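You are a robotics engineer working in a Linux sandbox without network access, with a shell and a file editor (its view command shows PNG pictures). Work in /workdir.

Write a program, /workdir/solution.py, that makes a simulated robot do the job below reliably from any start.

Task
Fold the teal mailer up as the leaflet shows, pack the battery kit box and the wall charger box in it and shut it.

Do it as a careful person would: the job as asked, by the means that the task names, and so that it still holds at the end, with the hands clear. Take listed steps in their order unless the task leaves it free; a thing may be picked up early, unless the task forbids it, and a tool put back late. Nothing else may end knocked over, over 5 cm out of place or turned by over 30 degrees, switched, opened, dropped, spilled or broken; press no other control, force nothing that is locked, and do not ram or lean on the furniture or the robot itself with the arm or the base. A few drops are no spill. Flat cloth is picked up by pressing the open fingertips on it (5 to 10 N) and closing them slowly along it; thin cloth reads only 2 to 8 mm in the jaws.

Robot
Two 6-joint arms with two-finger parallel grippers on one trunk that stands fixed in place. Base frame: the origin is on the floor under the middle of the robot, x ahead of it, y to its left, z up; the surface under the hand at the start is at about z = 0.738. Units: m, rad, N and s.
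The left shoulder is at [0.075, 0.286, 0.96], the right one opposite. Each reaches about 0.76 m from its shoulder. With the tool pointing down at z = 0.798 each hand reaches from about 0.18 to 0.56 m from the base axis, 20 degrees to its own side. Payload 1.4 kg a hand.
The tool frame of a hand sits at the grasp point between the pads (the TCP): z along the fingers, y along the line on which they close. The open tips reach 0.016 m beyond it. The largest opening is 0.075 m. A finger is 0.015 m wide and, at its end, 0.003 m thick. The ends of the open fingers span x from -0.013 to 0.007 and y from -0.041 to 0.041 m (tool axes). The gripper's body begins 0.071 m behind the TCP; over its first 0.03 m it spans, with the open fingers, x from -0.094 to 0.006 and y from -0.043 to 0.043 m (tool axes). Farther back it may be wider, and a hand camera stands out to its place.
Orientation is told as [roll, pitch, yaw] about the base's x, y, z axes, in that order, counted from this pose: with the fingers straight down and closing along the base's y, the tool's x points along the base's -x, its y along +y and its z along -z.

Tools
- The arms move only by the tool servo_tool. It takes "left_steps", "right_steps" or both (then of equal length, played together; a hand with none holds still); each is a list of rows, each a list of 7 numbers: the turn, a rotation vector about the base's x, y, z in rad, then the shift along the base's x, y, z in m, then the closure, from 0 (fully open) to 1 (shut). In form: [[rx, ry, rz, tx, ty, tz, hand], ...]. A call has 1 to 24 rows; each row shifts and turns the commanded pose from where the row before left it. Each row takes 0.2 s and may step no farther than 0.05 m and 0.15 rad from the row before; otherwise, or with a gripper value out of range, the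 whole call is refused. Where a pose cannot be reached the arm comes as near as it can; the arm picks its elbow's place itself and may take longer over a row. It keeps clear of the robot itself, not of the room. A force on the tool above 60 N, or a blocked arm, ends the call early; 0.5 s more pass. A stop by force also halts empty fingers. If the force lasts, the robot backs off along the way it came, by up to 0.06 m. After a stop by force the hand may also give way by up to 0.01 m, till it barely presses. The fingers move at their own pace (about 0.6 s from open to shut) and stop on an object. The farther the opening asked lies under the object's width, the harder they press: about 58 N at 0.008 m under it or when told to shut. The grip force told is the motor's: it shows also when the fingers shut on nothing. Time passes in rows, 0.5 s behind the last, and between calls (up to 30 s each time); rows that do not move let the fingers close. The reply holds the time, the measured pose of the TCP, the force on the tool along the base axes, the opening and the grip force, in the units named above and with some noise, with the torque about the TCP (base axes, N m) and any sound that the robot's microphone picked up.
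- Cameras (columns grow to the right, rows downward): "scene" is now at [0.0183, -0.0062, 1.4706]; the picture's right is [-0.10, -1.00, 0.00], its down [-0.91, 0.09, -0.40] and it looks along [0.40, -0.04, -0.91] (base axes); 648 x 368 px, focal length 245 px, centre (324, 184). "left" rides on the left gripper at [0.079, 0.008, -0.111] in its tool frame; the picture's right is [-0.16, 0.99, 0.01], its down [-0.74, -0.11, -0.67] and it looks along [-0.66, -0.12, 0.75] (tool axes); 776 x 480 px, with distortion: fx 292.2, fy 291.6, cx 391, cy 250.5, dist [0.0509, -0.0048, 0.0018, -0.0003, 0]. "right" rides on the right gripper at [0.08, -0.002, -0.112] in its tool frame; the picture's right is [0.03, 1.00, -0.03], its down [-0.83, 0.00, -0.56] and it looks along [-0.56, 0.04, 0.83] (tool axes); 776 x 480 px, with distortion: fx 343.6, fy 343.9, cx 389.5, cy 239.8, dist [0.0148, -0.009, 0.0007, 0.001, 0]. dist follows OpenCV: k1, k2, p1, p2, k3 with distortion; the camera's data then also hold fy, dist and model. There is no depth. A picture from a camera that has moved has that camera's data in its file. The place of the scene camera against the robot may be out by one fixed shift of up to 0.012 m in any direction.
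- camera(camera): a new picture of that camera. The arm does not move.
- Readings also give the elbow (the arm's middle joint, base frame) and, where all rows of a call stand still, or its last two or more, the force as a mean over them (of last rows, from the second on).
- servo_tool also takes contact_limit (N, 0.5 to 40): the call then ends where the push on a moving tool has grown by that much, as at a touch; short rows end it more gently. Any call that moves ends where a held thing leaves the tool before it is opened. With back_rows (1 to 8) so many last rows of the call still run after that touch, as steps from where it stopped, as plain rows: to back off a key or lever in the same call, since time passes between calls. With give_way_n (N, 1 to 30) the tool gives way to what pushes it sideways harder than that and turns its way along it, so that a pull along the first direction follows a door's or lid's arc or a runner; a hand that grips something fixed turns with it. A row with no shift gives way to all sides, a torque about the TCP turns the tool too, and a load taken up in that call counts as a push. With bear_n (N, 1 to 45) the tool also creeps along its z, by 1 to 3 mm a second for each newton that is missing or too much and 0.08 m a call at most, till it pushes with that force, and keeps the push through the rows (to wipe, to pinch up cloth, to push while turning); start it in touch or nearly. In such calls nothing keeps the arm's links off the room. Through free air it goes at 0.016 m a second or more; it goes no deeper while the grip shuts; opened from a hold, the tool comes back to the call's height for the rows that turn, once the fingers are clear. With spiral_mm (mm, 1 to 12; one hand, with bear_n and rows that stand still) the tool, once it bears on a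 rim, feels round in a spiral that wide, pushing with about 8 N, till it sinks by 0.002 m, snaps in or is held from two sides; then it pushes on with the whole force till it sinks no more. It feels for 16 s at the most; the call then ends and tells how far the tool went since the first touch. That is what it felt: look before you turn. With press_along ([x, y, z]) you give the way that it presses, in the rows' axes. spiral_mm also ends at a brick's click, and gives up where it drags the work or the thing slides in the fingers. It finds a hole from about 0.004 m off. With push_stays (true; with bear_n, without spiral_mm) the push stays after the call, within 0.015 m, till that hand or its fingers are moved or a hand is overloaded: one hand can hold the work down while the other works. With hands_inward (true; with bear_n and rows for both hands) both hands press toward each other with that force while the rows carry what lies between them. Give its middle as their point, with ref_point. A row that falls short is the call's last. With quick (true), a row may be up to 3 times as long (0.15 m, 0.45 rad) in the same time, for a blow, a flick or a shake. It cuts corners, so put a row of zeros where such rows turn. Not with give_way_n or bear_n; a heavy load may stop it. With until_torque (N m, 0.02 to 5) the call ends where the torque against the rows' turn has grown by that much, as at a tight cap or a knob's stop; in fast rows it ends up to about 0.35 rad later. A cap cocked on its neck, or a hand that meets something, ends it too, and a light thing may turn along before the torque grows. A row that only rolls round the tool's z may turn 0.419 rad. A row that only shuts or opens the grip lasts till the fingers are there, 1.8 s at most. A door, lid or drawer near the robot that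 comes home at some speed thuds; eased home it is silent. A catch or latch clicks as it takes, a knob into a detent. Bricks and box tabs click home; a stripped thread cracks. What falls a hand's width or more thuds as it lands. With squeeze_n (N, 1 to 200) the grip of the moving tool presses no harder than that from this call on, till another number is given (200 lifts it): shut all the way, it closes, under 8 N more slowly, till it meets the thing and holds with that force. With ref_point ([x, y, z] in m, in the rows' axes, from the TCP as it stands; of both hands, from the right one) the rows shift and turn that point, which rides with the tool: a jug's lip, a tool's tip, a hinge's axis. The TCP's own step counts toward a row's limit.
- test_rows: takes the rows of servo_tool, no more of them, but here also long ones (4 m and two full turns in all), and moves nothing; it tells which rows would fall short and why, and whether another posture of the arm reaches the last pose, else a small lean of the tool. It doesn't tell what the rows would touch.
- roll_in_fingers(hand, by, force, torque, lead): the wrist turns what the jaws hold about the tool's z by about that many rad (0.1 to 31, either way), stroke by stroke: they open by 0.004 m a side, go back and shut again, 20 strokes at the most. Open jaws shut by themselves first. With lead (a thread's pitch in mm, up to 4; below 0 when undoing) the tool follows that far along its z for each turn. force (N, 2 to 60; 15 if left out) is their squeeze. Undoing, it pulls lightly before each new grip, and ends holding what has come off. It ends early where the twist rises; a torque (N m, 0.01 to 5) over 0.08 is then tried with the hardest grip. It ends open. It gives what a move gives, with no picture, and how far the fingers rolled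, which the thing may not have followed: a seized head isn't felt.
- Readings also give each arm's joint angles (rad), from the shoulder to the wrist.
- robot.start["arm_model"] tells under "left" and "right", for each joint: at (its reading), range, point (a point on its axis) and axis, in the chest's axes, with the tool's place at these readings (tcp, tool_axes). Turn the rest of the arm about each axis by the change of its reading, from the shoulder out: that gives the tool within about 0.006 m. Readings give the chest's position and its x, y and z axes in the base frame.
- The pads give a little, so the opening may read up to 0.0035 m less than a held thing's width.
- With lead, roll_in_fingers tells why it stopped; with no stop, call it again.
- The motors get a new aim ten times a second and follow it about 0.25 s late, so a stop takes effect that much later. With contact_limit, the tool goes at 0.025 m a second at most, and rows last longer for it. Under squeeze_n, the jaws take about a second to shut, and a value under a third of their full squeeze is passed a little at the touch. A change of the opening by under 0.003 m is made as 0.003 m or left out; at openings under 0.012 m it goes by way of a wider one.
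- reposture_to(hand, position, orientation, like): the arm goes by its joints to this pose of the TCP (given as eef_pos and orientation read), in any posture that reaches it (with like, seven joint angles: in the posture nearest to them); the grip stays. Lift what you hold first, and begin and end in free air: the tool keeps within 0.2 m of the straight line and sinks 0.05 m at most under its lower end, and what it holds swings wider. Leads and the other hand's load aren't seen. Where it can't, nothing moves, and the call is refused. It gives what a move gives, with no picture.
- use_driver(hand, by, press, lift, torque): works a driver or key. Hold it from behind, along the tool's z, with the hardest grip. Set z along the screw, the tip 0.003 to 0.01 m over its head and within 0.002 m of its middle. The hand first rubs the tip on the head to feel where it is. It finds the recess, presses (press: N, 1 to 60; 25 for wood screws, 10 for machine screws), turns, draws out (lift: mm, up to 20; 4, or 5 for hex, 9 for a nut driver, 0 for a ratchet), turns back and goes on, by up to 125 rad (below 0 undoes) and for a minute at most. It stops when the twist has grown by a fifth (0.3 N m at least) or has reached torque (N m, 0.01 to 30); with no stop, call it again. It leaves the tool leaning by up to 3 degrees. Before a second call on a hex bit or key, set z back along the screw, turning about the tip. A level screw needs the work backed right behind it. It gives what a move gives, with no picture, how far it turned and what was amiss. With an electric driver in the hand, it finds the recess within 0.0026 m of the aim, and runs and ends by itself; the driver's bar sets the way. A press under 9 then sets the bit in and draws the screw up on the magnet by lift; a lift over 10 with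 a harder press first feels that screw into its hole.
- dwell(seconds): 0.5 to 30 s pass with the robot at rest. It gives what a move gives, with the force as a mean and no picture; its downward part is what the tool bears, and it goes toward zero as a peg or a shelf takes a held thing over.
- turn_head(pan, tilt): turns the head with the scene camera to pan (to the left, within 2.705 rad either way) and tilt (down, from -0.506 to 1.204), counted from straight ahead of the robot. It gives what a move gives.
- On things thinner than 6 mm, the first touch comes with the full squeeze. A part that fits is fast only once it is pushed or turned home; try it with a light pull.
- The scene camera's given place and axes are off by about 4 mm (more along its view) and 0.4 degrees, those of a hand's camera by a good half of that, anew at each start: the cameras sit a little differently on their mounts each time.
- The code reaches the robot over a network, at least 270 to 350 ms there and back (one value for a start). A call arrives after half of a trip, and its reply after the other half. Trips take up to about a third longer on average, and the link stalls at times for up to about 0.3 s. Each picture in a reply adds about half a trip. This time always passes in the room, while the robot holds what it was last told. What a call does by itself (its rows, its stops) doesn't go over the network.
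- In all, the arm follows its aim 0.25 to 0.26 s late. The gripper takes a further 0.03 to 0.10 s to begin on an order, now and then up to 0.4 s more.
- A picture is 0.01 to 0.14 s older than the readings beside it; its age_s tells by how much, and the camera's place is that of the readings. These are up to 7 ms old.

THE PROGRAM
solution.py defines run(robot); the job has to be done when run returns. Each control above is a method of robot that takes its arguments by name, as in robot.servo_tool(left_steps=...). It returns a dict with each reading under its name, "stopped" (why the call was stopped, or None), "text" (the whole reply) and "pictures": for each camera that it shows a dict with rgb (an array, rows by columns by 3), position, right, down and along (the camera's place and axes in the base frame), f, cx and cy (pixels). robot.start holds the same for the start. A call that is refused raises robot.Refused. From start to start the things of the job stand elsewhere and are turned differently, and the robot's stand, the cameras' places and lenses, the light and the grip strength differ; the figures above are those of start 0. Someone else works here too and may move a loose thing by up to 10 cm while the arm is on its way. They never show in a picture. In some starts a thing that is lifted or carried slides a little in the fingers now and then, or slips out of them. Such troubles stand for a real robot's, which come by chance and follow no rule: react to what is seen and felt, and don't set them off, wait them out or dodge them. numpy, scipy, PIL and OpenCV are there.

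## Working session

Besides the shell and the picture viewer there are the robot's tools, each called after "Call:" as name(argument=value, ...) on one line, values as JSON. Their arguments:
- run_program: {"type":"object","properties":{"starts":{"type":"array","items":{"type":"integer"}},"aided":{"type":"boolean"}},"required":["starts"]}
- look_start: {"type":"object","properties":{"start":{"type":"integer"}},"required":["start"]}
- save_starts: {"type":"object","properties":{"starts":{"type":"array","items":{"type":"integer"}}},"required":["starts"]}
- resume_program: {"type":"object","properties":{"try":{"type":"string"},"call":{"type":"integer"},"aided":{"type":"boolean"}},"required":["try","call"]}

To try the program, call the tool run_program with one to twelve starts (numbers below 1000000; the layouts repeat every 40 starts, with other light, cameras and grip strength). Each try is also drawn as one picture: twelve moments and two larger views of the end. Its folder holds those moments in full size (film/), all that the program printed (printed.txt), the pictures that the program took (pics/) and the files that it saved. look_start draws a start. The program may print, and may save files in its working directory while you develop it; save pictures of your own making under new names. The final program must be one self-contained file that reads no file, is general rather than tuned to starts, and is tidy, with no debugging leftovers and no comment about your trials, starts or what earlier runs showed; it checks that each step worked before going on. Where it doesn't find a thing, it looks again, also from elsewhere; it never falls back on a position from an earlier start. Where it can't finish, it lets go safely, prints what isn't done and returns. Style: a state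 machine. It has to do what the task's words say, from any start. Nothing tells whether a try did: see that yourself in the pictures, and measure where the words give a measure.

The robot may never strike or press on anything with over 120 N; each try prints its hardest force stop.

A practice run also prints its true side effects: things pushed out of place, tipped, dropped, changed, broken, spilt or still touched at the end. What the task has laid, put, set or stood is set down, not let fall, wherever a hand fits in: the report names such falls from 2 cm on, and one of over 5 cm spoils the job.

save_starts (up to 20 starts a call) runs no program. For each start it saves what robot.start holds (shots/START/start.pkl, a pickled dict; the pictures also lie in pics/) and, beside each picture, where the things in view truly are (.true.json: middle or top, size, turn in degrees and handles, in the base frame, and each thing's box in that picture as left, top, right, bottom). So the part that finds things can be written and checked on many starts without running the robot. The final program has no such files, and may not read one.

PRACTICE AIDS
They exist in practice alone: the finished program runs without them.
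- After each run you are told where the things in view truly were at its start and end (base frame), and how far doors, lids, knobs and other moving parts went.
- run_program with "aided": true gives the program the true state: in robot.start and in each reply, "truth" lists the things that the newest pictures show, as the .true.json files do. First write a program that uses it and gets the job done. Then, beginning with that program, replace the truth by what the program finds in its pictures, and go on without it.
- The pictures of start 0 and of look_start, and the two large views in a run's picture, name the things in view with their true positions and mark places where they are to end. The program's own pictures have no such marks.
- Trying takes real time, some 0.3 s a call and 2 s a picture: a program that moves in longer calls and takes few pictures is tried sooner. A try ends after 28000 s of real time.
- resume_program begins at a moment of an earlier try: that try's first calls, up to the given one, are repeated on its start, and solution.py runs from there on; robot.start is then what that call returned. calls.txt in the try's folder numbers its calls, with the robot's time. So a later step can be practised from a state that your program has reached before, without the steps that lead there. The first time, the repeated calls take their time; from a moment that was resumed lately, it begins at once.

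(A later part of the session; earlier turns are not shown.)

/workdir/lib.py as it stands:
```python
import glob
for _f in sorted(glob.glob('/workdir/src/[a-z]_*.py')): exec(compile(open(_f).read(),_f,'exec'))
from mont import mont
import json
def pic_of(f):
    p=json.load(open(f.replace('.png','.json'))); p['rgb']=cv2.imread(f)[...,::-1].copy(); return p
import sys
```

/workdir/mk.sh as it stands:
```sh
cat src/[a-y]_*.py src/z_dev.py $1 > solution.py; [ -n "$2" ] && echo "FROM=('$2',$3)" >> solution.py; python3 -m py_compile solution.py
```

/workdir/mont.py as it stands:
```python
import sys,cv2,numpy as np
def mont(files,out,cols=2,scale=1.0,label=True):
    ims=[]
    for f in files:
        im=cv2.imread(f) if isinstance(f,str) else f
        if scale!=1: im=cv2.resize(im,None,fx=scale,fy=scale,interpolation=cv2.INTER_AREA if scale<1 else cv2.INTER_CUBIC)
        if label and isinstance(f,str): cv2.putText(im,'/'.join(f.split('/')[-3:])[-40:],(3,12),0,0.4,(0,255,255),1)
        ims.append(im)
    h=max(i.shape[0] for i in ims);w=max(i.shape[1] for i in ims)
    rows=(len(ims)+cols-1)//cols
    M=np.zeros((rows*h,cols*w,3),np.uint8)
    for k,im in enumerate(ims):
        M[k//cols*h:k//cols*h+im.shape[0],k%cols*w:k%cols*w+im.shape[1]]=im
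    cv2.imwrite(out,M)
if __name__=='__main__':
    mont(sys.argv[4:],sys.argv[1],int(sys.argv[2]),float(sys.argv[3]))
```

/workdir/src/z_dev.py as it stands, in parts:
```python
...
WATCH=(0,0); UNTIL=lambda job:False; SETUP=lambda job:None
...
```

```bash
cd /workdir && cat runs/077_start2/log.txt | cut -c1-200; cut -c1-70 runs/077_start2/moves.txt; ls runs/077_start2/pics | head -70 | tr '\n' ' '
```

```text
resumed /workdir/runs/076_start2/ck_0376_.pkl
376 PLAN fold_side l[12,18,32,55] r[-13,35,40,28,9]  1s
   381 true
   384 true
   388 true lI=2
   392 true lI=2
   395 true lI=3
   398 true lI=3
   401 true lI=3
   404 true lI=3
   407 true lI=3
   410 true lI=3
   413 true lI=3
   416 true lI=3
   419 true lI=3
   422 true lI=3
   425 true lI=3
   428 true lI=3
   431 true lBE=86 lI=3
   434 true lI=3
   437 true lI=3
   440 true lI=3
   443 true lI=3
   446 true lI=3
   449 true lI=3
   452 true lI=3
   455 true lI=3
 461 saw 0.86   lO=-1 lT=3 lI=4 1s
END clear 461 real 132 cpu 7
379 |r -13,-35,6 e-0.8,0.0,1.3 F-0,-1,4 p0,0,0 w0.0 q1.86
382 |r -16,-34,4 e-2.8,0.9,-0.1 F-1,-1,22 p0,0,-18 w0.0 q1.84
386 |l 10,258,10 e-2.1,-1.9,-0.3 F0,-0,1 p0,0,0 w0.0 q1.79 |r -16,-34,
390 |l 14,251,2 e1.9,9.6,0.4 F1,7,-2 p0,0,0 w0.0 q1.85 |r -16,-34,4 e-
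393 |l 14,229,27 e2.1,-1.3,2.3 F3,2,-2 p0,-0,0 w0.0 q1.90 |r -16,-34,4
396 |l 13,209,59 e1.2,-3.8,6.1 F2,2,-2 p0,-1,1 w0.0 q2.01 |r -17,-34,3
399 |l 11,178,94 e-1.6,-5.8,5.2 F2,2,-0 p-0,-1,1 w0.0 q2.17 |r -17,-34
402 |l 9,140,114 e-2.8,-5.2,3.4 F2,2,-2 p-0,-1,-0 w0.0 q2.30 |r -16,-3
405 |l 10,104,120 e-2.4,-5.2,3.2 F3,0,-1 p-0,-1,-1 w0.0 q2.37 |r -16,-
408 |l 11,112,92 e-1.5,-3.2,0.3 F0,-0,2 p-0,-1,-1 w61.5 q2.42 |r -17,-
411 |l 6,93,78 e-5.7,-3.1,-2.9 F0,0,2 p-0,-1,-1 w61.5 q2.44 |r -17,-34
414 |l 7,88,67 e-4.5,0.5,-6.1 F-2,0,1 p0,-0,-2 w61.5 q2.43 |r -16,-34,
417 |l 0,89,31 e-11.8,5.2,-12.9 F-2,1,2 p0,0,-3 w61.5 q2.40 |r -17,-33
420 |l -2,92,20 e-14.1,7.4,-13.5 F-1,1,-1 p0,0,-3 w54.5 q2.34 |r -17,-
423 |l -2,94,13 e-13.7,6.7,-10.8 F-3,1,1 p0,0,-3 w46.0 q2.29 |r -17,-3
426 |l -1,96,7 e-13.0,6.4,-9.9 F-2,2,1 p0,0,-3 w40.0 q2.25 |r -17,-33,
429 |l 5,109,6 e-6.6,3.9,-6.4 F-2,1,3 p0,0,-3 w2.5 q2.22 |r -17,-34,4 
432 |l 5,109,6 e-6.7,4.4,-6.5 F-2,2,2 p0,0,-3 w8.8 q2.22 |r -17,-34,4 
435 |l 2,106,-0 e-10.0,0.9,-11.4 F-3,0,36 p0,0,-42 w8.8 q2.24 |r -16,-
438 |l 2,109,-0 e-9.7,3.9,-10.3 F-4,1,39 p0,0,-42 w15.5 q2.25 |r -16,-
441 |l 15,108,15 e3.1,2.9,2.4 F-0,0,-2 p0,0,0 w15.8 q2.21 |r -17,-34,3
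444 |l 18,106,17 e5.8,1.5,3.8 F0,-1,-2 p0,0,0 w43.7 q2.21 |r -17,-34,3
447 |l 15,108,97 e2.6,2.5,2.1 F-0,-1,-2 p0,0,0 w43.7 q2.10 |r -17,-34,
450 |r -14,-35,5 e-1.3,0.4,0.9 F2,0,2 p0,0,0 w0.0 q1.85
453 |r -11,-32,37 e1.7,2.8,-2.1 F0,1,-3 p0,0,0 w0.0 q1.82
432_scene.json 432_scene.png 434_scene.json 434_scene.png 436_scene.json 436_scene.png 437_left.json 437_left.png 439_scene.json 439_scene.png 440_left.json 440_left.png 443_scene.json 443_scene.png 444_left.json 444_left.png 447_scene.json 447_scene.png 448_left.json 448_left.png 450_scene.json 450_scene.png 451_left.json 451_left.png 453_scene.json 453_scene.png 454_left.json 454_left.png 456_scene.json 456_scene.png 457_left.json 457_left.png 459_scene.json 459_scene.png 460_left.json 460_left.png 462_scene.json 462_scene.png 463_left.json 463_left.png 465_scene.json 465_scene.png 466_left.json 466_left.png 468_scene.json 468_scene.png 469_left.json 469_left.png 471_scene.json 471_scene.png 472_left.json 472_left.png 474_scene.json 474_scene.png 475_left.json 475_left.png 477_scene.json 477_scene.png 478_left.json 478_left.png 480_scene.json 480_scene.png 481_left.json 481_left.png 483_scene.json 483_scene.png 484_left.json 484_left.png 486_scene.json 486_scene.png 
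```

```bash
cd /workdir && P=runs/077_start2/pics; python3 mont.py tmp/m.png 3 0.65 $P/439_scene.png $P/440_left.png $P/444_left.png $P/448_left.png $P/451_left.png $P/454_left.png; cat src/b_arm.py
```

```text
# ---------------------------------------------------------------- arms

JOINTS = [0, 1, 3, 4, 5, 6]
TOOL_DOWN = np.diag([-1.0, 1.0, -1.0])
TIP = pose([0, 0, 0.016])
WIDE = 75.0
EASY = np.array([0.16, 0.16, 0.43, 0.16, 0.3, 0.16])
STIFFNESS = np.array([80.0, 80, 80, 10, 10, 10])

# An arm's errors: joint zeros, base pose, sag under load, link lengths, play, camera mount.
ZERO, BASE, SAG, LENGTH, PLAY, MOUNT = (slice(0, 6), slice(6, 12), slice(12, 18), slice(18, 21),
                                        slice(21, 27), slice(27, 33))
ERROR_MEAN = np.r_[np.zeros(12), 0, 0.001, 0.0005, 0.007, 0.007, 0.005, np.zeros(3), np.full(6, -0.0015),
                   np.zeros(6)]
ERROR_SPREAD = np.r_[0.02, 0.02, 0.02, 0.05, 0.04, 0.04, np.full(3, 0.012), np.full(3, 0.015),
                     1e-6, 0.001, 0.002, 0.005, 0.005, 0.005, np.full(3, 0.005), np.full(6, 0.0012),
                     0.002, 0.002, 0.003, np.full(3, 0.004)]


def finger_balls():
    """Balls (x, y, z, radius) that fill one shut finger, in the fingertip's frame."""
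    balls = []
    for depth in (1, 4, 7, 11, 16, 22, 29, 37, 46, 56, 67, 78):
        thick = np.interp(depth, [0, 20, 50, 70], [2, 7.5, 21, 29])
        back = np.interp(depth, [0, 51, 62, 70], [-7, -50, -68, -92])
        radius = min(thick / 2, 6)
        for x in np.linspace(6 - radius, back + radius, 3 + depth // 12):
            balls += [(x, y, -depth, radius) for y in {radius, thick - radius}]
    return np.array(balls) * MM


FINGER = finger_balls()
PALM = np.array([(x, y, -97, 11) for x in np.linspace(-83, -5, 5) for y in np.linspace(-37, 37, 5)]
                + [(-44, 0, z, 30) for z in range(-125, -190, -15)] + [(-80, 0, -114, 17)]) * MM
DECK = np.array([[-0.2, -0.45, 0.795], [0.15, 0.45, 0.855]])
SHOULDER = {hand: np.array([0.06, 0.3 * side]) for hand, side in SIDE.items()}
POSTS = np.array([(*spot, z, 0.06) for spot in SHOULDER.values() for z in (0.87, 0.92, 0.97)]
                 + [(0, 0, z, 0.05) for z in np.arange(0.9, 1.5, 0.05)])


def fingers(opening):
    finger = FINGER + [0, opening / 2 * MM, 0, 0]
    return np.vstack([finger, finger * [1, -1, 1, 1]])


def carry(t, balls):
    return np.c_[apply(t, balls[:, :3]), balls[:, 3]]


def ball_gap(a, b):
    return (cdist(a[:, :3], b[:, :3]) - a[:, 3:] - b[:, 3]).min()


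def block_gap(balls, low, high):
    outside = np.maximum(low - balls[:, :3], balls[:, :3] - high)
    return (np.linalg.norm(np.maximum(outside, 0), axis=1) + np.minimum(outside.max(1), 0) - balls[:, 3]).min()


def deck_gap(balls):
    """How far an arm is from the robot's trunk, from the wrist on."""
    return min(block_gap(balls[:-14], *DECK), ball_gap(balls[:-14:2], POSTS))


def read_pose(reply, hand):
    turn = Rotation.from_euler("xyz", reply[hand + "_orientation"]).as_matrix()
    return pose(reply[hand + "_eef_pos"], turn @ TOOL_DOWN)


class Arm:
    """Kinematics of one arm, what is known of its errors, and how its soft joints trail their aim."""

    def __init__(self, start, hand):
        model = start["arm_model"][hand]
        self.hand = hand
        chest = np.round(start["chest position"], 3)
        self.q0 = np.array(model["at"])[JOINTS]
        self.points = np.array(model["point"])[JOINTS] + chest
        self.axes = unit(np.array(model["axis"])[JOINTS])
        self.low, self.high = np.array(model["range"])[JOINTS].T
        self.tcp0 = pose(model["tcp"] + chest, Rotation.from_matrix(np.array(model["tool_axes"]).T).as_matrix())
        self.mount = inv(read_pose(start, hand)) @ picture_pose(start["pictures"][hand])
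        self.errors = ERROR_MEAN.copy()
        self.sightings = []
        self.q = self.q0.copy()
        self.goal_q = self.q0.copy()
        self.aim_q = self.q0.copy()
        self.aim = self.tcp0.copy()
        self.aim_known = True
        self.way = np.zeros(6)
        self.trim = np.zeros(6)
        self.push = np.zeros(3)
        self.push_at = np.zeros(3)
        self.opening = WIDE
        self.cargo = None
        # The lag of each joint is linear in (1, load, way, way * |load|).
        self.lag = np.zeros((6, 4))
        self.lag[:, 2] = [0.006, 0.008, 0.008, 0.018, 0.014, 0.012]
        self.lag[1:3, 3] = 0.0013
        spread = [[0.004, 1e-6, 0.004, 1e-6]] + [[0.004, 0.001, 0.004, 0.0007]] * 2 + [[0.005, 0.01, 0.007, 0.01]] * 3
        self.lag_cov = np.array([np.diag(s) ** 2 for s in spread])
        self.take(start)
        aside = pose([0.27, SIDE[hand] * 0.5, 0.96], attitude(SIDE[hand] * 20, 10))
        self.rest = self.reach(aside)[0]

    def take(self, reply):
        rough = np.array(reply[self.hand + "_joint angles"])[JOINTS]
        tcp, jac = self.jacobian(rough)
        shift, turn = gap(tcp, read_pose(reply, self.hand))
        weight = np.r_[np.full(3, 1 / 0.0001), np.full(3, 1 / 0.0005)]
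        rows = np.vstack([jac * weight[:, None], np.eye(6) / 0.001])
        self.q = rough + np.linalg.lstsq(rows, np.r_[np.r_[shift, turn] * weight, np.zeros(6)], rcond=None)[0]
        self.force = np.array(reply.get(self.hand + "_mean force", reply[self.hand + "_force"]))
        self.width = reply[self.hand + "_width"]

    def chain(self, q):
        rot, shift = np.eye(3), np.zeros(3)
        points, axes = np.zeros((6, 3)), np.zeros((6, 3))
        for j in range(6):
            points[j], axes[j] = rot @ self.points[j] + shift, rot @ self.axes[j]
            rot = rot @ rotv(self.axes[j] * (q[j] - self.q0[j]))
            shift = points[j] - rot @ self.points[j]
        return pose(shift, rot) @ self.tcp0, points, axes

    def jacobian(self, q):
        tcp, points, axes = self.chain(q)
        return tcp, np.vstack([cross(axes, tcp[:3, 3] - points).T, axes.T])

    def load(self, q, push=(0, 0, 0)):
        """The torque at each joint of the arm's own weight and of a push with the fingertips."""
        tcp, p, axes = self.chain(q)
        mass = np.array([0, 1.5, 1.0, 0.45, 0.4, 0.75])
        centre = np.array([p[0], (p[1] + p[2]) / 2, (p[2] + p[3]) / 2, p[4], p[5], apply(tcp, [-0.035, 0, -0.09])])
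        moment = np.cumsum((mass[:, None] * centre)[::-1], 0)[::-1] - np.cumsum(mass[::-1])[::-1, None] * p
        weight = 9.81 * (moment[:, 0] * axes[:, 1] - moment[:, 1] * axes[:, 0])
        return weight - cross(axes, apply(tcp @ TIP, self.push_at) - p) @ push

    def true_tcp(self, q, way, errors=None, load=None):
        e = self.errors if errors is None else errors
        load = self.load(q, self.push) if load is None else load
        tcp, p, _ = self.chain(q + e[ZERO] + e[SAG] * load + e[PLAY] * way)
        tcp[:3, 3] += e[LENGTH] @ (p[[2, 3, 5]] - p[[1, 2, 3]]) - self.points[0]
        return pose(self.points[0] + e[BASE][:3], rotv(e[BASE][3:])) @ tcp

    def true_camera(self, q, way, errors=None, load=None):
        e = self.errors if errors is None else errors
        return self.true_tcp(q, way, e, load) @ self.mount @ pose(e[MOUNT][:3], rotv(e[MOUNT][3:]))

    @property
    def tip(self):
        return self.true_tcp(self.q, self.way) @ TIP

    @property
    def goal(self):
        return self.true_tcp(self.goal_q, self.way) @ TIP

    def hand_balls(self, opening):
        """Balls that fill the gripper and its camera, in the fingertips' frame."""
        case = self.mount[:3, 3] - TIP[:3, 3] - 0.011 * self.mount[:3, 2]
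        stalk = np.linspace([*case, 0.006], [-0.02, 0, case[2], 0.006], 9)
        return np.vstack([fingers(opening), PALM, stalk, [(*case, 0.017)]])

    def balls(self, q, opening, push=None, at=(0, 0, 0)):
        """Balls that fill the arm; with a push, where the robot takes its aim for that to lie."""
        tcp, p, axes = self.chain(q + (self.errors[ZERO] if push is None else self.lead(q, push, at)))
        wrist = unit(p[4] - p[5] + 0.0353 * tcp[:3, 2])
        links = [(*(p[4] + u * wrist), 0.032) for u in (0.012, 0.036)]
        links += [(*(p[3] + u * axes[3]), 0.034) for u in (-0.012, 0.012)] + [(*(p[3] + p[4]) / 2, 0.03)]
        along = unit(p[3] - p[2])
        elbow = p[2] + 0.022 * along + 0.042 * cross(along, axes[2])
        links = np.vstack([links, np.linspace([*elbow, 0.075], [*p[3], 0.025], 9)[:-1],
                           np.linspace([*p[1], 0.045], [*p[2], 0.045], 6)])
        true = self.true_tcp(q, self.way) if push is None else tcp
        return np.vstack([carry(true @ TIP, self.hand_balls(opening)), carry(true @ inv(tcp), links)])

    def solve(self, target, q, forward=None, margin=0.05):
        """Joint angles near q that bring the fingertips to the target, and by how much they miss it."""
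        forward = forward or (lambda q: self.true_tcp(q, self.way) @ TIP)
        last = np.inf
        for k in range(25):
            shift, turn = gap(forward(q), target)
            miss = np.r_[shift, 0.2 * turn]
            if miss @ miss < 1e-9 or (k > 5 and abs(miss @ miss - last) < 0.02 * last):
                break
            last = miss @ miss
            jac = self.jacobian(q)[1] * np.r_[1, 1, 1, 0.2, 0.2, 0.2][:, None]
            step = jac.T @ np.linalg.solve(jac @ jac.T + 2e-5 * np.eye(6), miss)
            q = np.clip(q + step * min(1, 0.4 / np.abs(step).max()), self.low + margin, self.high - margin)
        return q, np.sqrt(miss @ miss)

    def ideal_joints(self, target):
        """The joint angles of a faultless arm without stops for a pose of the fingertips, and how far it falls short."""
        q, p, axes = self.q0.copy(), self.points, self.axes
        centre = p[5] + axes[5] * ((p[4] - p[5]) @ axes[5])
        upper, fore, short = np.linalg.norm([p[2] - p[1], p[3] - p[2], centre - p[3]], axis=1)
        moved = target @ inv(self.tcp0 @ TIP)
        turns = [turn_about(axes[0], centre - p[0], apply(moved, centre) - p[0])]
        back = rotv(-turns[0] * axes[0])
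        wrist, rot = p[0] + back @ (apply(moved, centre) - p[0]), back @ moved[:3, :3]
        along = rot @ self.tcp0[:3, 2]
        span = wrist - short * unit(along - (along @ axes[1]) * axes[1]) - p[1]
        bend = np.arccos(np.clip((span @ span - upper ** 2 - fore ** 2) / (2 * upper * fore), -0.99, 0.99))
        elbow = bend - turn_about(axes[2], p[2] - p[1], p[3] - p[2])
        turns += [turn_about(axes[1], p[2] - p[1] + rotv(elbow * axes[2]) @ (p[3] - p[2]), span), elbow]
        done = rotv(turns[1] * axes[1]) @ rotv(elbow * axes[2])
        for j, was, wanted in ((3, cross(axes[1], self.tcp0[:3, 2]), cross(axes[1], along)), (4, self.tcp0[:3, 2], along),
                               (5, self.tcp0[:3, 0], rot @ self.tcp0[:3, 0])):
            turns.append(turn_about(axes[j], was, done.T @ wanted))
            done = done @ rotv(turns[j] * axes[j])
        middle = (self.low + self.high) / 2
        return middle + wrap(q + turns - middle), max(0, np.linalg.norm(span) - 0.995 * (upper + fore))

    def reach(self, target):
        """Joint angles for a true pose of the fingertips, and how far (about in m) it lies outside easy reach."""
        q = self.ideal_joints(target)[0]
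        error = inv(self.true_tcp(q - self.errors[ZERO], self.way) @ TIP) @ self.chain(q)[0] @ TIP
        q, short = self.ideal_joints(target @ error)
        q -= self.errors[ZERO]
        return q, short + 0.05 * (EASY - np.minimum(q - self.low, self.high - q)).max()

    def solve_read(self, target, q):
        return self.solve(target, q, lambda q: self.chain(q)[0], -0.05)[0]

    def lag_terms(self, q):
        load = self.load(q)
        return np.c_[np.ones(6), load, self.way, self.way * np.abs(load)]

    def lead(self, q, push, at=(0, 0, 0)):
        tcp, points, axes = self.chain(q)
        return cross(axes, apply(tcp @ TIP, at) - points) @ push / STIFFNESS

    def compliance(self):
        return np.array([self.jacobian(self.goal_q)[1][:3] @ self.lead(self.goal_q, axis) for axis in np.eye(3)]).T

    def row_to(self, q):
        """The aim and opening for a servo row; the aim leads the joints by their lag, so that they come to rest at q."""
        self.way = np.clip(self.way + (q - self.goal_q) / 0.003, -1, 1)
        self.goal_q = q
        lead = (self.lag_terms(q) * self.lag).sum(1) + self.trim + self.lead(q, self.push, self.push_at)
        self.aim_q = np.clip(q + lead, self.low + 0.01, self.high - 0.01)
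        return self.chain(self.aim_q)[0], self.opening

    def learn_lag(self):
        terms = self.lag_terms(self.q)
        for j in np.flatnonzero(np.abs(self.way) > 0.99):
            gain = self.lag_cov[j] @ terms[j]
            gain /= terms[j] @ gain + 0.004 ** 2
            self.lag[j] += gain * np.clip(self.aim_q[j] - self.q[j] - terms[j] @ self.lag[j], -0.03, 0.03)
            self.lag_cov[j] -= np.outer(gain, terms[j] @ self.lag_cov[j])
            self.lag_cov[j, 0, 0] += 0.0005 ** 2

    def calibrate(self, camera, cov):
        """Fit the arm's errors to the poses of its camera that this picture and the earlier ones gave."""
        whiten = np.linalg.inv(np.linalg.cholesky(cov + np.diag(np.repeat([0.0007, 0.0018], 3) ** 2)))
        self.sightings.append((self.q, self.way, self.load(self.q), camera, whiten))

        def misfit(errors):
            out = []
            for q, way, load, seen, whiten in self.sightings:
                d = inv(seen) @ self.true_camera(q, way, errors, load)
                out.append(whiten @ np.r_[d[:3, 3], logr(d[:3, :3])])
            return np.array(out)

        for k in range(5):
            now = misfit(self.errors)
            trust = np.repeat(1 / np.sqrt(1 + (now ** 2).mean(1) / (4 if k > 1 else 1e4)), 6)
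            slopes = [(misfit(self.errors + 1e-3 * step) - now).ravel() / 1e-3 for step in np.diag(ERROR_SPREAD)]
            rows = np.vstack([np.array(slopes).T * trust[:, None], np.eye(len(ERROR_MEAN))])
            wanted = np.r_[-now.ravel() * trust, (ERROR_MEAN - self.errors) / ERROR_SPREAD]
            self.errors = self.errors + ERROR_SPREAD * np.linalg.lstsq(rows, wanted, rcond=None)[0]
        return np.sqrt((misfit(self.errors) ** 2).mean(1))
```

View /workdir/tmp/m.png

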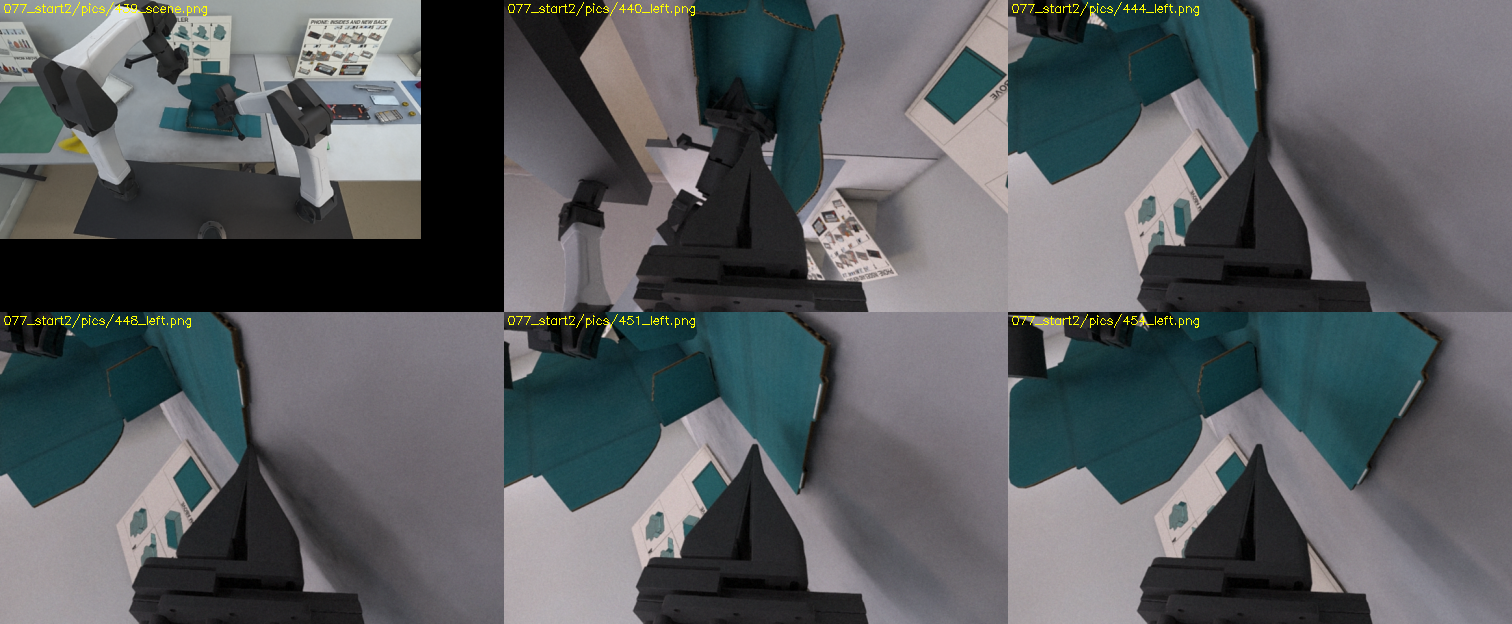

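```bash
cd /workdir && cat > exp/w1.py <<'E'
MOST=1; WATCH=(362,520,'left'); STEP=True
UNTIL=lambda job:job.rig.robot.n>360
E
sh mk.sh exp/w1.py 076_start2 358
```

```text
(no output)
```

Call:
resume_program(try="076_start2", call=358, aided=true)

```text
start 2: the program ran to its end; ended at 936 s after 44 calls; force stops 0; side effects: none; picture: runs/078_start2/film.png
truly, at the start (base frame, m): teal mailer middle [0.398, 0.146, 0.751], turned -84.0 degrees; battery kit box middle [0.638, -0.102, 0.758], turned -115.0 degrees; teal mailer inside top [0.402, 0.147, 0.752], turned -84.0 degrees; wall charger box middle [0.327, -0.211, 0.763], turned 118.0 degrees; teal mailer front wall middle [0.298, 0.136, 0.751], turned to 0.0 degrees (shut 90.0, open 0.0); teal mailer left front ear middle [0.285, 0.27, 0.751], turned to -0.0 degrees (shut 90.0, open 0.0); teal mailer left outer wall middle [0.383, 0.288, 0.751], turned to 0.0 degrees (shut 90.0, open 0.0); teal mailer back wall middle [0.499, 0.156, 0.751], turned to -0.0 degrees (shut 90.0, open 0.0); teal mailer left wall top middle [0.38, 0.326, 0.751], turned to 0.0 degrees (shut 90.0, open 0.0); teal mailer left back ear middle [0.483, 0.291, 0.751], turned to 0.0 degrees (shut 90.0, open 0.0); teal mailer right front ear middle [0.313, 0.002, 0.751], turned to -0.0 degrees (shut 90.0, open 0.0); teal mailer left inner wall middle [0.376, 0.363, 0.751], turned to 0.0 degrees (shut 90.0, open 0.0); teal mailer right outer wall middle [0.413, 0.004, 0.751], turned to 0.0 degrees (shut 90.0, open 0.0); teal mailer right wall top middle [0.417, -0.034, 0.751], turned to 0.0 degrees (shut 90.0, open 0.0); teal mailer right back ear middle [0.511, 0.022, 0.751], turned to 0.0 degrees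 (shut 90.0, open 0.0); teal mailer lid middle [0.598, 0.167, 0.751], turned to -0.0 degrees (shut 90.0, open 0.0)
truly, at the end (base frame, m): teal mailer middle [0.418, 0.051, 0.751], turned -91.0 degrees; battery kit box middle [0.378, -0.477, 0.758], turned 179.0 degrees; teal mailer inside top [0.422, 0.051, 0.752], turned -91.0 degrees; wall charger box middle [0.392, -0.376, 0.763], turned 0.0 degrees; teal mailer right lid wing middle [0.488, -0.073, 0.886], turned to 1.4 degrees (shut 90.0, open 0.0); teal mailer left lid wing middle [0.49, 0.173, 0.885], turned to 1.4 degrees (shut 90.0, open 0.0); teal mailer tuck flap middle [0.487, 0.05, 0.98], turned to 0.2 degrees (shut 90.0, open 0.0); teal mailer lid middle [0.49, 0.05, 0.884], turned to 7.3 degrees (shut 90.0, open 0.0); teal mailer right back ear middle [0.457, -0.059, 0.787], turned to 81.8 degrees (shut 90.0, open 0.0); teal mailer right front ear middle [0.376, -0.057, 0.788], turned to 84.7 degrees (shut 90.0, open 0.0); teal mailer left back ear middle [0.459, 0.16, 0.787], turned to 81.7 degrees (shut 90.0, open 0.0); teal mailer left front ear middle [0.378, 0.159, 0.787], turned to 84.3 degrees (shut 90.0, open 0.0); teal mailer right outer wall middle [0.417, -0.092, 0.751], turned to -0.3 degrees (shut 90.0, open 0.0); teal mailer left outer wall middle [0.419, 0.194, 0.751], turned to 0.1 degrees (shut 90.0, open 0.0); teal mailer right wall top middle [0.417, -0.13, 0.751], turned to 0.7 degrees (shut 90.0, open 0.0); teal mailer left wall top middle [0.42, 0.232, 0.751], turned to 1.2 degrees (shut 90.0, open 0.0)
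truly, parts that move: teal mailer front wall turns from 90 (shut) to 0 (open) degrees: 0 at the start, 0 to 152.6 on the way, 83.2 at the end; teal mailer left front ear turns from 90 (shut) to 0 (open) degrees: -0 at the start, -45.8 to 157.6 on the way, 84.3 at the end; teal mailer left outer wall turns from 90 (shut) to 0 (open) degrees: 0 at the start, -3.4 to 4.3 on the way, 0.1 at the end; teal mailer back wall turns from 90 (shut) to 0 (open) degrees: -0 at the start, -0 to 149.3 on the way, 84.3 at the end; teal mailer left wall top turns from 90 (shut) to 0 (open) degrees: 0 at the start, -0.4 to 14.5 on the way, 1.2 at the end; teal mailer left back ear turns from 90 (shut) to 0 (open) degrees: 0 at the start, -30.2 to 158.6 on the way, 81.7 at the end; teal mailer right front ear turns from 90 (shut) to 0 (open) degrees: -0 at the start, -49.3 to 157.7 on the way, 84.7 at the end; teal mailer left inner wall turns from 90 (shut) to 0 (open) degrees: 0 at the start, -0.1 to 18.7 on the way, 6 at the end
```

```bash
cd /workdir && cat runs/078_start2/log.txt | cut -c1-200; cut -c1-60 runs/078_start2/moves.txt; ls runs/078_start2/pics | grep png | tr '\n' ' '
```

```text
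resumed /workdir/runs/076_start2/ck_0358_.pkl
358 PLAN lift_side l[15,0] r[-13,35,40,28,9]  1s
   365 true
   370 true
   372 true
   374 true
   376 true
   378 true
   380 true lO=3
   382 true lT=8 lI=8
   384 true lT=12 lI=13
   386 true lT=14 lI=19
   388 true lT=7 lI=12
   390 true lI=6
   392 true lI=6
   394 true lI=6
   396 true lI=6
 402 saw 0.86   lI=9 1s
END clear 402 real 69 cpu 4
361 |r -16,-35,4 e-2.8,0.2,0.2 F-0,-1,21 p0,0,-18 w0.0 q1.84
364 |l -2,232,5 e-2.5,-0.6,0.3 F-0,1,2 p0,0,0 w46.2 q2.09 |r
369 |l -3,232,4 e-3.1,0.0,5.2 F-3,-0,8 p0,0,0 w46.2 q2.09 |r
371 |l -2,232,4 e-2.5,0.1,5.3 F-3,0,10 p-0,-0,-1 w46.2 q2.09
373 |l -2,234,3 e-1.6,1.7,4.3 F-1,1,8 p-0,-0,-1 w36.0 q2.09 
375 |l -0,233,3 e-0.1,1.9,4.3 F-1,9,13 p-0,-9,-5 w36.7 q2.09
377 |l 0,233,2 e0.1,2.2,3.8 F-1,11,12 p-0,-9,-5 w30.7 q2.09 
379 |l -1,233,11 e-1.3,3.7,-2.2 F-2,11,-2 p-0,-10,0 w30.7 q2
381 |l -1,230,22 e-1.0,5.4,-2.6 F-1,11,0 p-0,-10,-2 w30.7 q2
383 |l -1,227,32 e-1.0,7.6,-3.4 F-2,12,1 p-0,-9,-4 w30.7 q2.
385 |l -1,222,40 e-0.9,11.1,-5.0 F-1,11,2 p-0,-8,-6 w30.7 q2
387 |l -1,229,26 e-0.9,5.9,-5.9 F-0,4,2 p-0,-4,-2 w30.2 q2.0
389 |l -1,233,12 e-0.9,1.8,-3.0 F-0,2,2 p-0,-2,-0 w30.0 q2.0
391 |l 5,253,20 e4.7,1.6,0.0 F1,-0,-2 p0,0,0 w29.7 q2.05 |r 
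393 |r -14,-36,5 e-1.1,-1.1,0.9 F3,1,1 p0,0,0 w0.0 q1.85
395 |r -13,-33,38 e0.1,1.7,-0.8 F0,-1,-2 p0,0,0 w0.0 q1.83
413_scene.png 415_scene.png 420_left.png 425_left.png 427_left.png 429_left.png 431_left.png 433_left.png 435_left.png 437_left.png 439_left.png 441_left.png 443_left.png 445_left.png 447_left.png 449_left.png 451_left.png 456_left.png 457_right.png 458_scene.png 
```

```bash
cd /workdir && awk '$1>=139 && $1<=245' runs/076_start2/moves.txt | cut -c1-150; cat tmp/fe.py; cat ed.py
```

```text
142 |l 105,77,1 e-1.6,0.9,-2.0 F3,0,31 p0,0,-28 w0.0 q0.84
145 |l 105,77,1 e-1.7,1.0,-2.0 F2,-0,30 p0,0,-28 w0.0 q0.84 |r -111,-74,25 e-1.6,-1.3,-2.7 F1,-1,2 p0,0,0 w74.7 q2.40
150 |l 105,77,1 e-1.9,0.9,-2.3 F2,-0,30 p0,0,-28 w0.0 q0.84 |r -82,-74,50 e-8.8,-0.8,-2.0 F-1,-1,2 p0,0,0 w75.0 q2.30
151 |l 108,76,39 e1.2,-0.2,0.6 F0,1,-1 p0,0,0 w0.0 q0.79
153 |l 10,27,5 e-0.0,-2.7,0.1 F1,-0,19 p0,0,-18 w0.0 q2.14
154 |l 14,29,5 e4.3,-1.1,0.0 F1,1,20 p0,0,-18 w0.0 q2.14 |r -106,-71,71 e-0.1,2.3,2.0 F2,2,-1 p0,0,0 w75.0 q2.42
155 |l 25,29,73 e2.4,-1.3,1.9 F-0,-1,-1 p0,0,0 w0.0 q1.99
164 |l 108,83,1 e-1.7,0.3,-1.8 F3,0,30 p0,0,-28 w0.0 q0.80
167 |l 108,83,1 e-1.9,0.4,-2.5 F0,1,31 p0,0,-28 w0.0 q0.80 |r -93,-68,104 e-0.7,-0.3,-1.3 F1,-0,3 p0,0,0 w74.7 q2.35
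171 |l 108,83,0 e-1.8,0.3,-2.8 F-0,0,31 p0,0,-28 w0.0 q0.79 |r -76,-67,67 e-0.9,-0.1,-0.4 F1,-1,2 p0,0,0 w75.0 q2.36
172 |l 112,81,39 e1.7,-1.3,0.4 F1,0,-2 p0,0,0 w0.0 q0.71
174 |l 7,29,4 e-3.4,-0.9,-0.5 F2,-0,20 p0,0,-18 w0.0 q2.14
175 |l 9,28,5 e-1.1,-1.5,0.4 F0,1,22 p0,0,-18 w0.0 q2.14 |r -109,-67,71 e-1.6,0.7,-1.4 F2,2,-0 p0,0,0 w75.0 q2.42
176 |l 24,29,73 e1.3,-1.3,2.1 F1,-1,-2 p0,0,0 w0.0 q1.99
186 |l -2,135,3 e-2.3,0.4,-0.0 F-0,1,9 p0,0,-7 w0.0 q2.25 |r -2,-134,3 e-2.3,1.3,0.2 F-1,0,9 p0,0,-7 w0.0 q1.54
187 |l 11,96,2 e-15.0,15.3,-0.6 F-4,6,10 p1,-3,-7 w0.0 q2.02 |r -20,-183,3 e0.3,2.3,-0.2 F3,6,6 p-1,-3,-7 w0.0 q1.78
188 |l 11,95,2 e-14.6,14.8,-1.3 F-5,8,14 p3,-5,-10 w0.0 q2.02 |r -20,-184,3 e-0.3,1.1,-0.3 F2,5,5 p-2,-3,-7 w0.0 q1.78
189 |l 11,95,2 e-14.3,14.2,-1.2 F-7,10,17 p5,-7,-14 w0.0 q2.02 |r -21,-185,3 e-0.7,0.3,-0.4 F4,4,6 p-2,-3,-6 w0.0 q1.79
190 |l 12,94,1 e-13.8,13.7,-1.7 F-8,11,20 p7,-9,-17 w0.0 q2.02 |r -21,-186,3 e-1.0,-0.7,-0.5 F4,4,4 p-2,-3,-6 w0.0 q1.79
191 |l 12,94,1 e-13.7,13.4,-1.8 F-9,12,22 p9,-11,-20 w0.0 q2.02 |r -21,-187,3 e-1.4,-1.6,-0.5 F4,4,5 p-2,-3,-6 w0.0 q1.79
192 |l 28,84,39 e2.7,3.3,0.7 F0,-0,-2 p0,0,0 w0.0 q1.98 |r -20,-186,36 e-0.2,-0.1,-2.1 F-1,0,-1 p0,0,0 w0.0 q1.74
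200 |r 1,2,4 e-3.6,2.2,0.0 F-1,-1,21 p0,0,-18 w0.0 q1.61
202 |l 42,123,111 e-5.1,0.8,-2.5 F5,1,-1 p-3,-0,-1 w0.0 q1.45 |r 2,0,4 e-2.2,-0.0,-0.1 F-1,-0,20 p1,0,-18 w0.0 q1.60
203 |l 185,191,59 e1.4,1.3,-0.2 F-7,-2,1 p0,0,0 w0.0 q0.55 |r 1,1,3 e-3.8,0.3,-0.9 F0,-1,20 p0,0,-18 w0.0 q1.61
204 |r 5,-0,37 e0.2,-0.6,-1.9 F0,0,-1 p0,0,0 w0.0 q1.59
213 |r -9,-201,-1 e-8.6,-0.8,-5.5 F-3,2,27 p0,0,-28 w74.7 q1.96
216 |l -5,87,54 e1.1,1.4,16.9 F5,2,8 p-2,0,-4 w0.0 q1.58 |r -8,-202,-0 e-8.1,-1.6,-5.0 F-1,2,27 p1,-0,-28 w74.5 q1.95
217 |l -8,87,51 e-1.4,1.3,12.9 F3,0,8 p-3,-0,-7 w0.0 q1.59 |r -8,-202,-0 e-8.2,-1.6,-5.0 F-2,3,27 p1,-0,-28 w74.5 q1.96
218 |l -11,87,47 e-4.4,1.2,9.2 F2,1,9 p-4,-0,-9 w0.0 q1.60 |r -8,-202,-0 e-8.2,-1.6,-5.0 F-2,2,28 p1,-0,-28 w74.5 q1.96
219 |l -13,87,42 e-6.8,1.1,3.6 F4,-1,9 p-5,-0,-12 w0.0 q1.61 |r -8,-202,-0 e-8.2,-1.5,-5.0 F-3,1,28 p1,-0,-28 w74.5 q1.95
220 |l 111,188,84 e4.3,2.5,-1.1 F-5,-2,1 p0,0,0 w0.0 q0.92 |r -8,-202,-1 e-8.7,-1.5,-5.6 F-2,1,28 p0,0,-28 w74.5 q1.96
221 |r 2,-201,39 e2.3,-0.9,-1.0 F1,-0,-2 p0,0,0 w74.7 q1.93
230 |l 31,93,3 e-6.0,-0.8,-1.6 F-2,1,21 p0,0,-18 w0.0 q2.33
232 |l 31,93,3 e-5.5,-0.9,-1.7 F1,1,21 p-1,-0,-18 w0.0 q2.32 |r -35,33,31 e-9.6,0.8,6.9 F-10,-5,14 p2,0,-5 w0.0 q1.90
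233 |l 31,93,3 e-5.4,-0.9,-1.6 F2,-1,21 p-1,-0,-18 w0.0 q2.33 |r -33,33,28 e-7.6,0.8,4.0 F-10,-4,16 p4,0,-8 w0.0 q1.89
234 |l 31,93,3 e-5.4,-0.9,-1.6 F2,-0,21 p-1,-0,-18 w0.0 q2.33 |r -32,33,27 e-7.2,0.9,2.7 F-9,-3,16 p5,0,-10 w0.0 q1.89
235 |l 31,93,3 e-5.4,-0.9,-1.6 F2,-0,21 p-1,-0,-18 w0.0 q2.33 |r -31,34,26 e-6.0,1.3,1.2 F-8,-2,17 p5,0,-12 w0.0 q1.89
236 |l 31,93,3 e-5.4,-0.9,-1.6 F2,-1,21 p-1,-0,-18 w0.0 q2.33 |r -31,34,25 e-5.4,1.3,0.2 F-9,-2,16 p6,0,-13 w0.0 q1.88
237 |l 31,93,3 e-5.5,-1.2,-1.6 F-1,2,22 p0,0,-18 w0.0 q2.32 |r -98,35,81 e1.5,2.3,-0.5 F0,-0,-1 p0,0,0 w0.0 q1.95
238 |l 39,93,42 e2.2,-1.1,2.2 F-0,0,-2 p0,0,0 w0.0 q2.28
import sys; sys.path.insert(0,'/workdir')
from lib import *
def show(job,mot,tries=2):
    best=None
    for sc in (0,.5,.7,.7)[:tries]:
        t=time.time(); f=job.planner.fit(mot,sc)
        if best is None or f[2]<best[2]: best=f
        if best[1]<.004: break
    p=best[0]; b=job.planner.lacks_of(p)[-len(p[0].stops):]
    return '%s %s %s c%.1f'%(next(iter(mot.values())).func.__name__,told(p),'B%d@%d'%(b.max()/MM,b.argmax()) if b.max()>.003 else '',best[2]),p
def park(job):
    for a in job.arms.values(): a.goal_q=a.q=a.rest; a.opening=0
def sub(f,a,b,n=1):
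    import glob
    f=f if '/' in f else glob.glob('/workdir/src/%s_*.py'%f)[0]
    s=open(f).read(); assert a in s,(f,a); open(f,'w').write(s.replace(a,b) if n==0 else s.replace(a,b,n))
def cut(f,a,b,new=''):
    import glob
    f=f if '/' in f else glob.glob('/workdir/src/%s_*.py'%f)[0]
    s=open(f).read(); i=s.index(a); j=s.index(b,i+1) if b else len(s); open(f,'w').write(s[:i]+new+s[j:])
```

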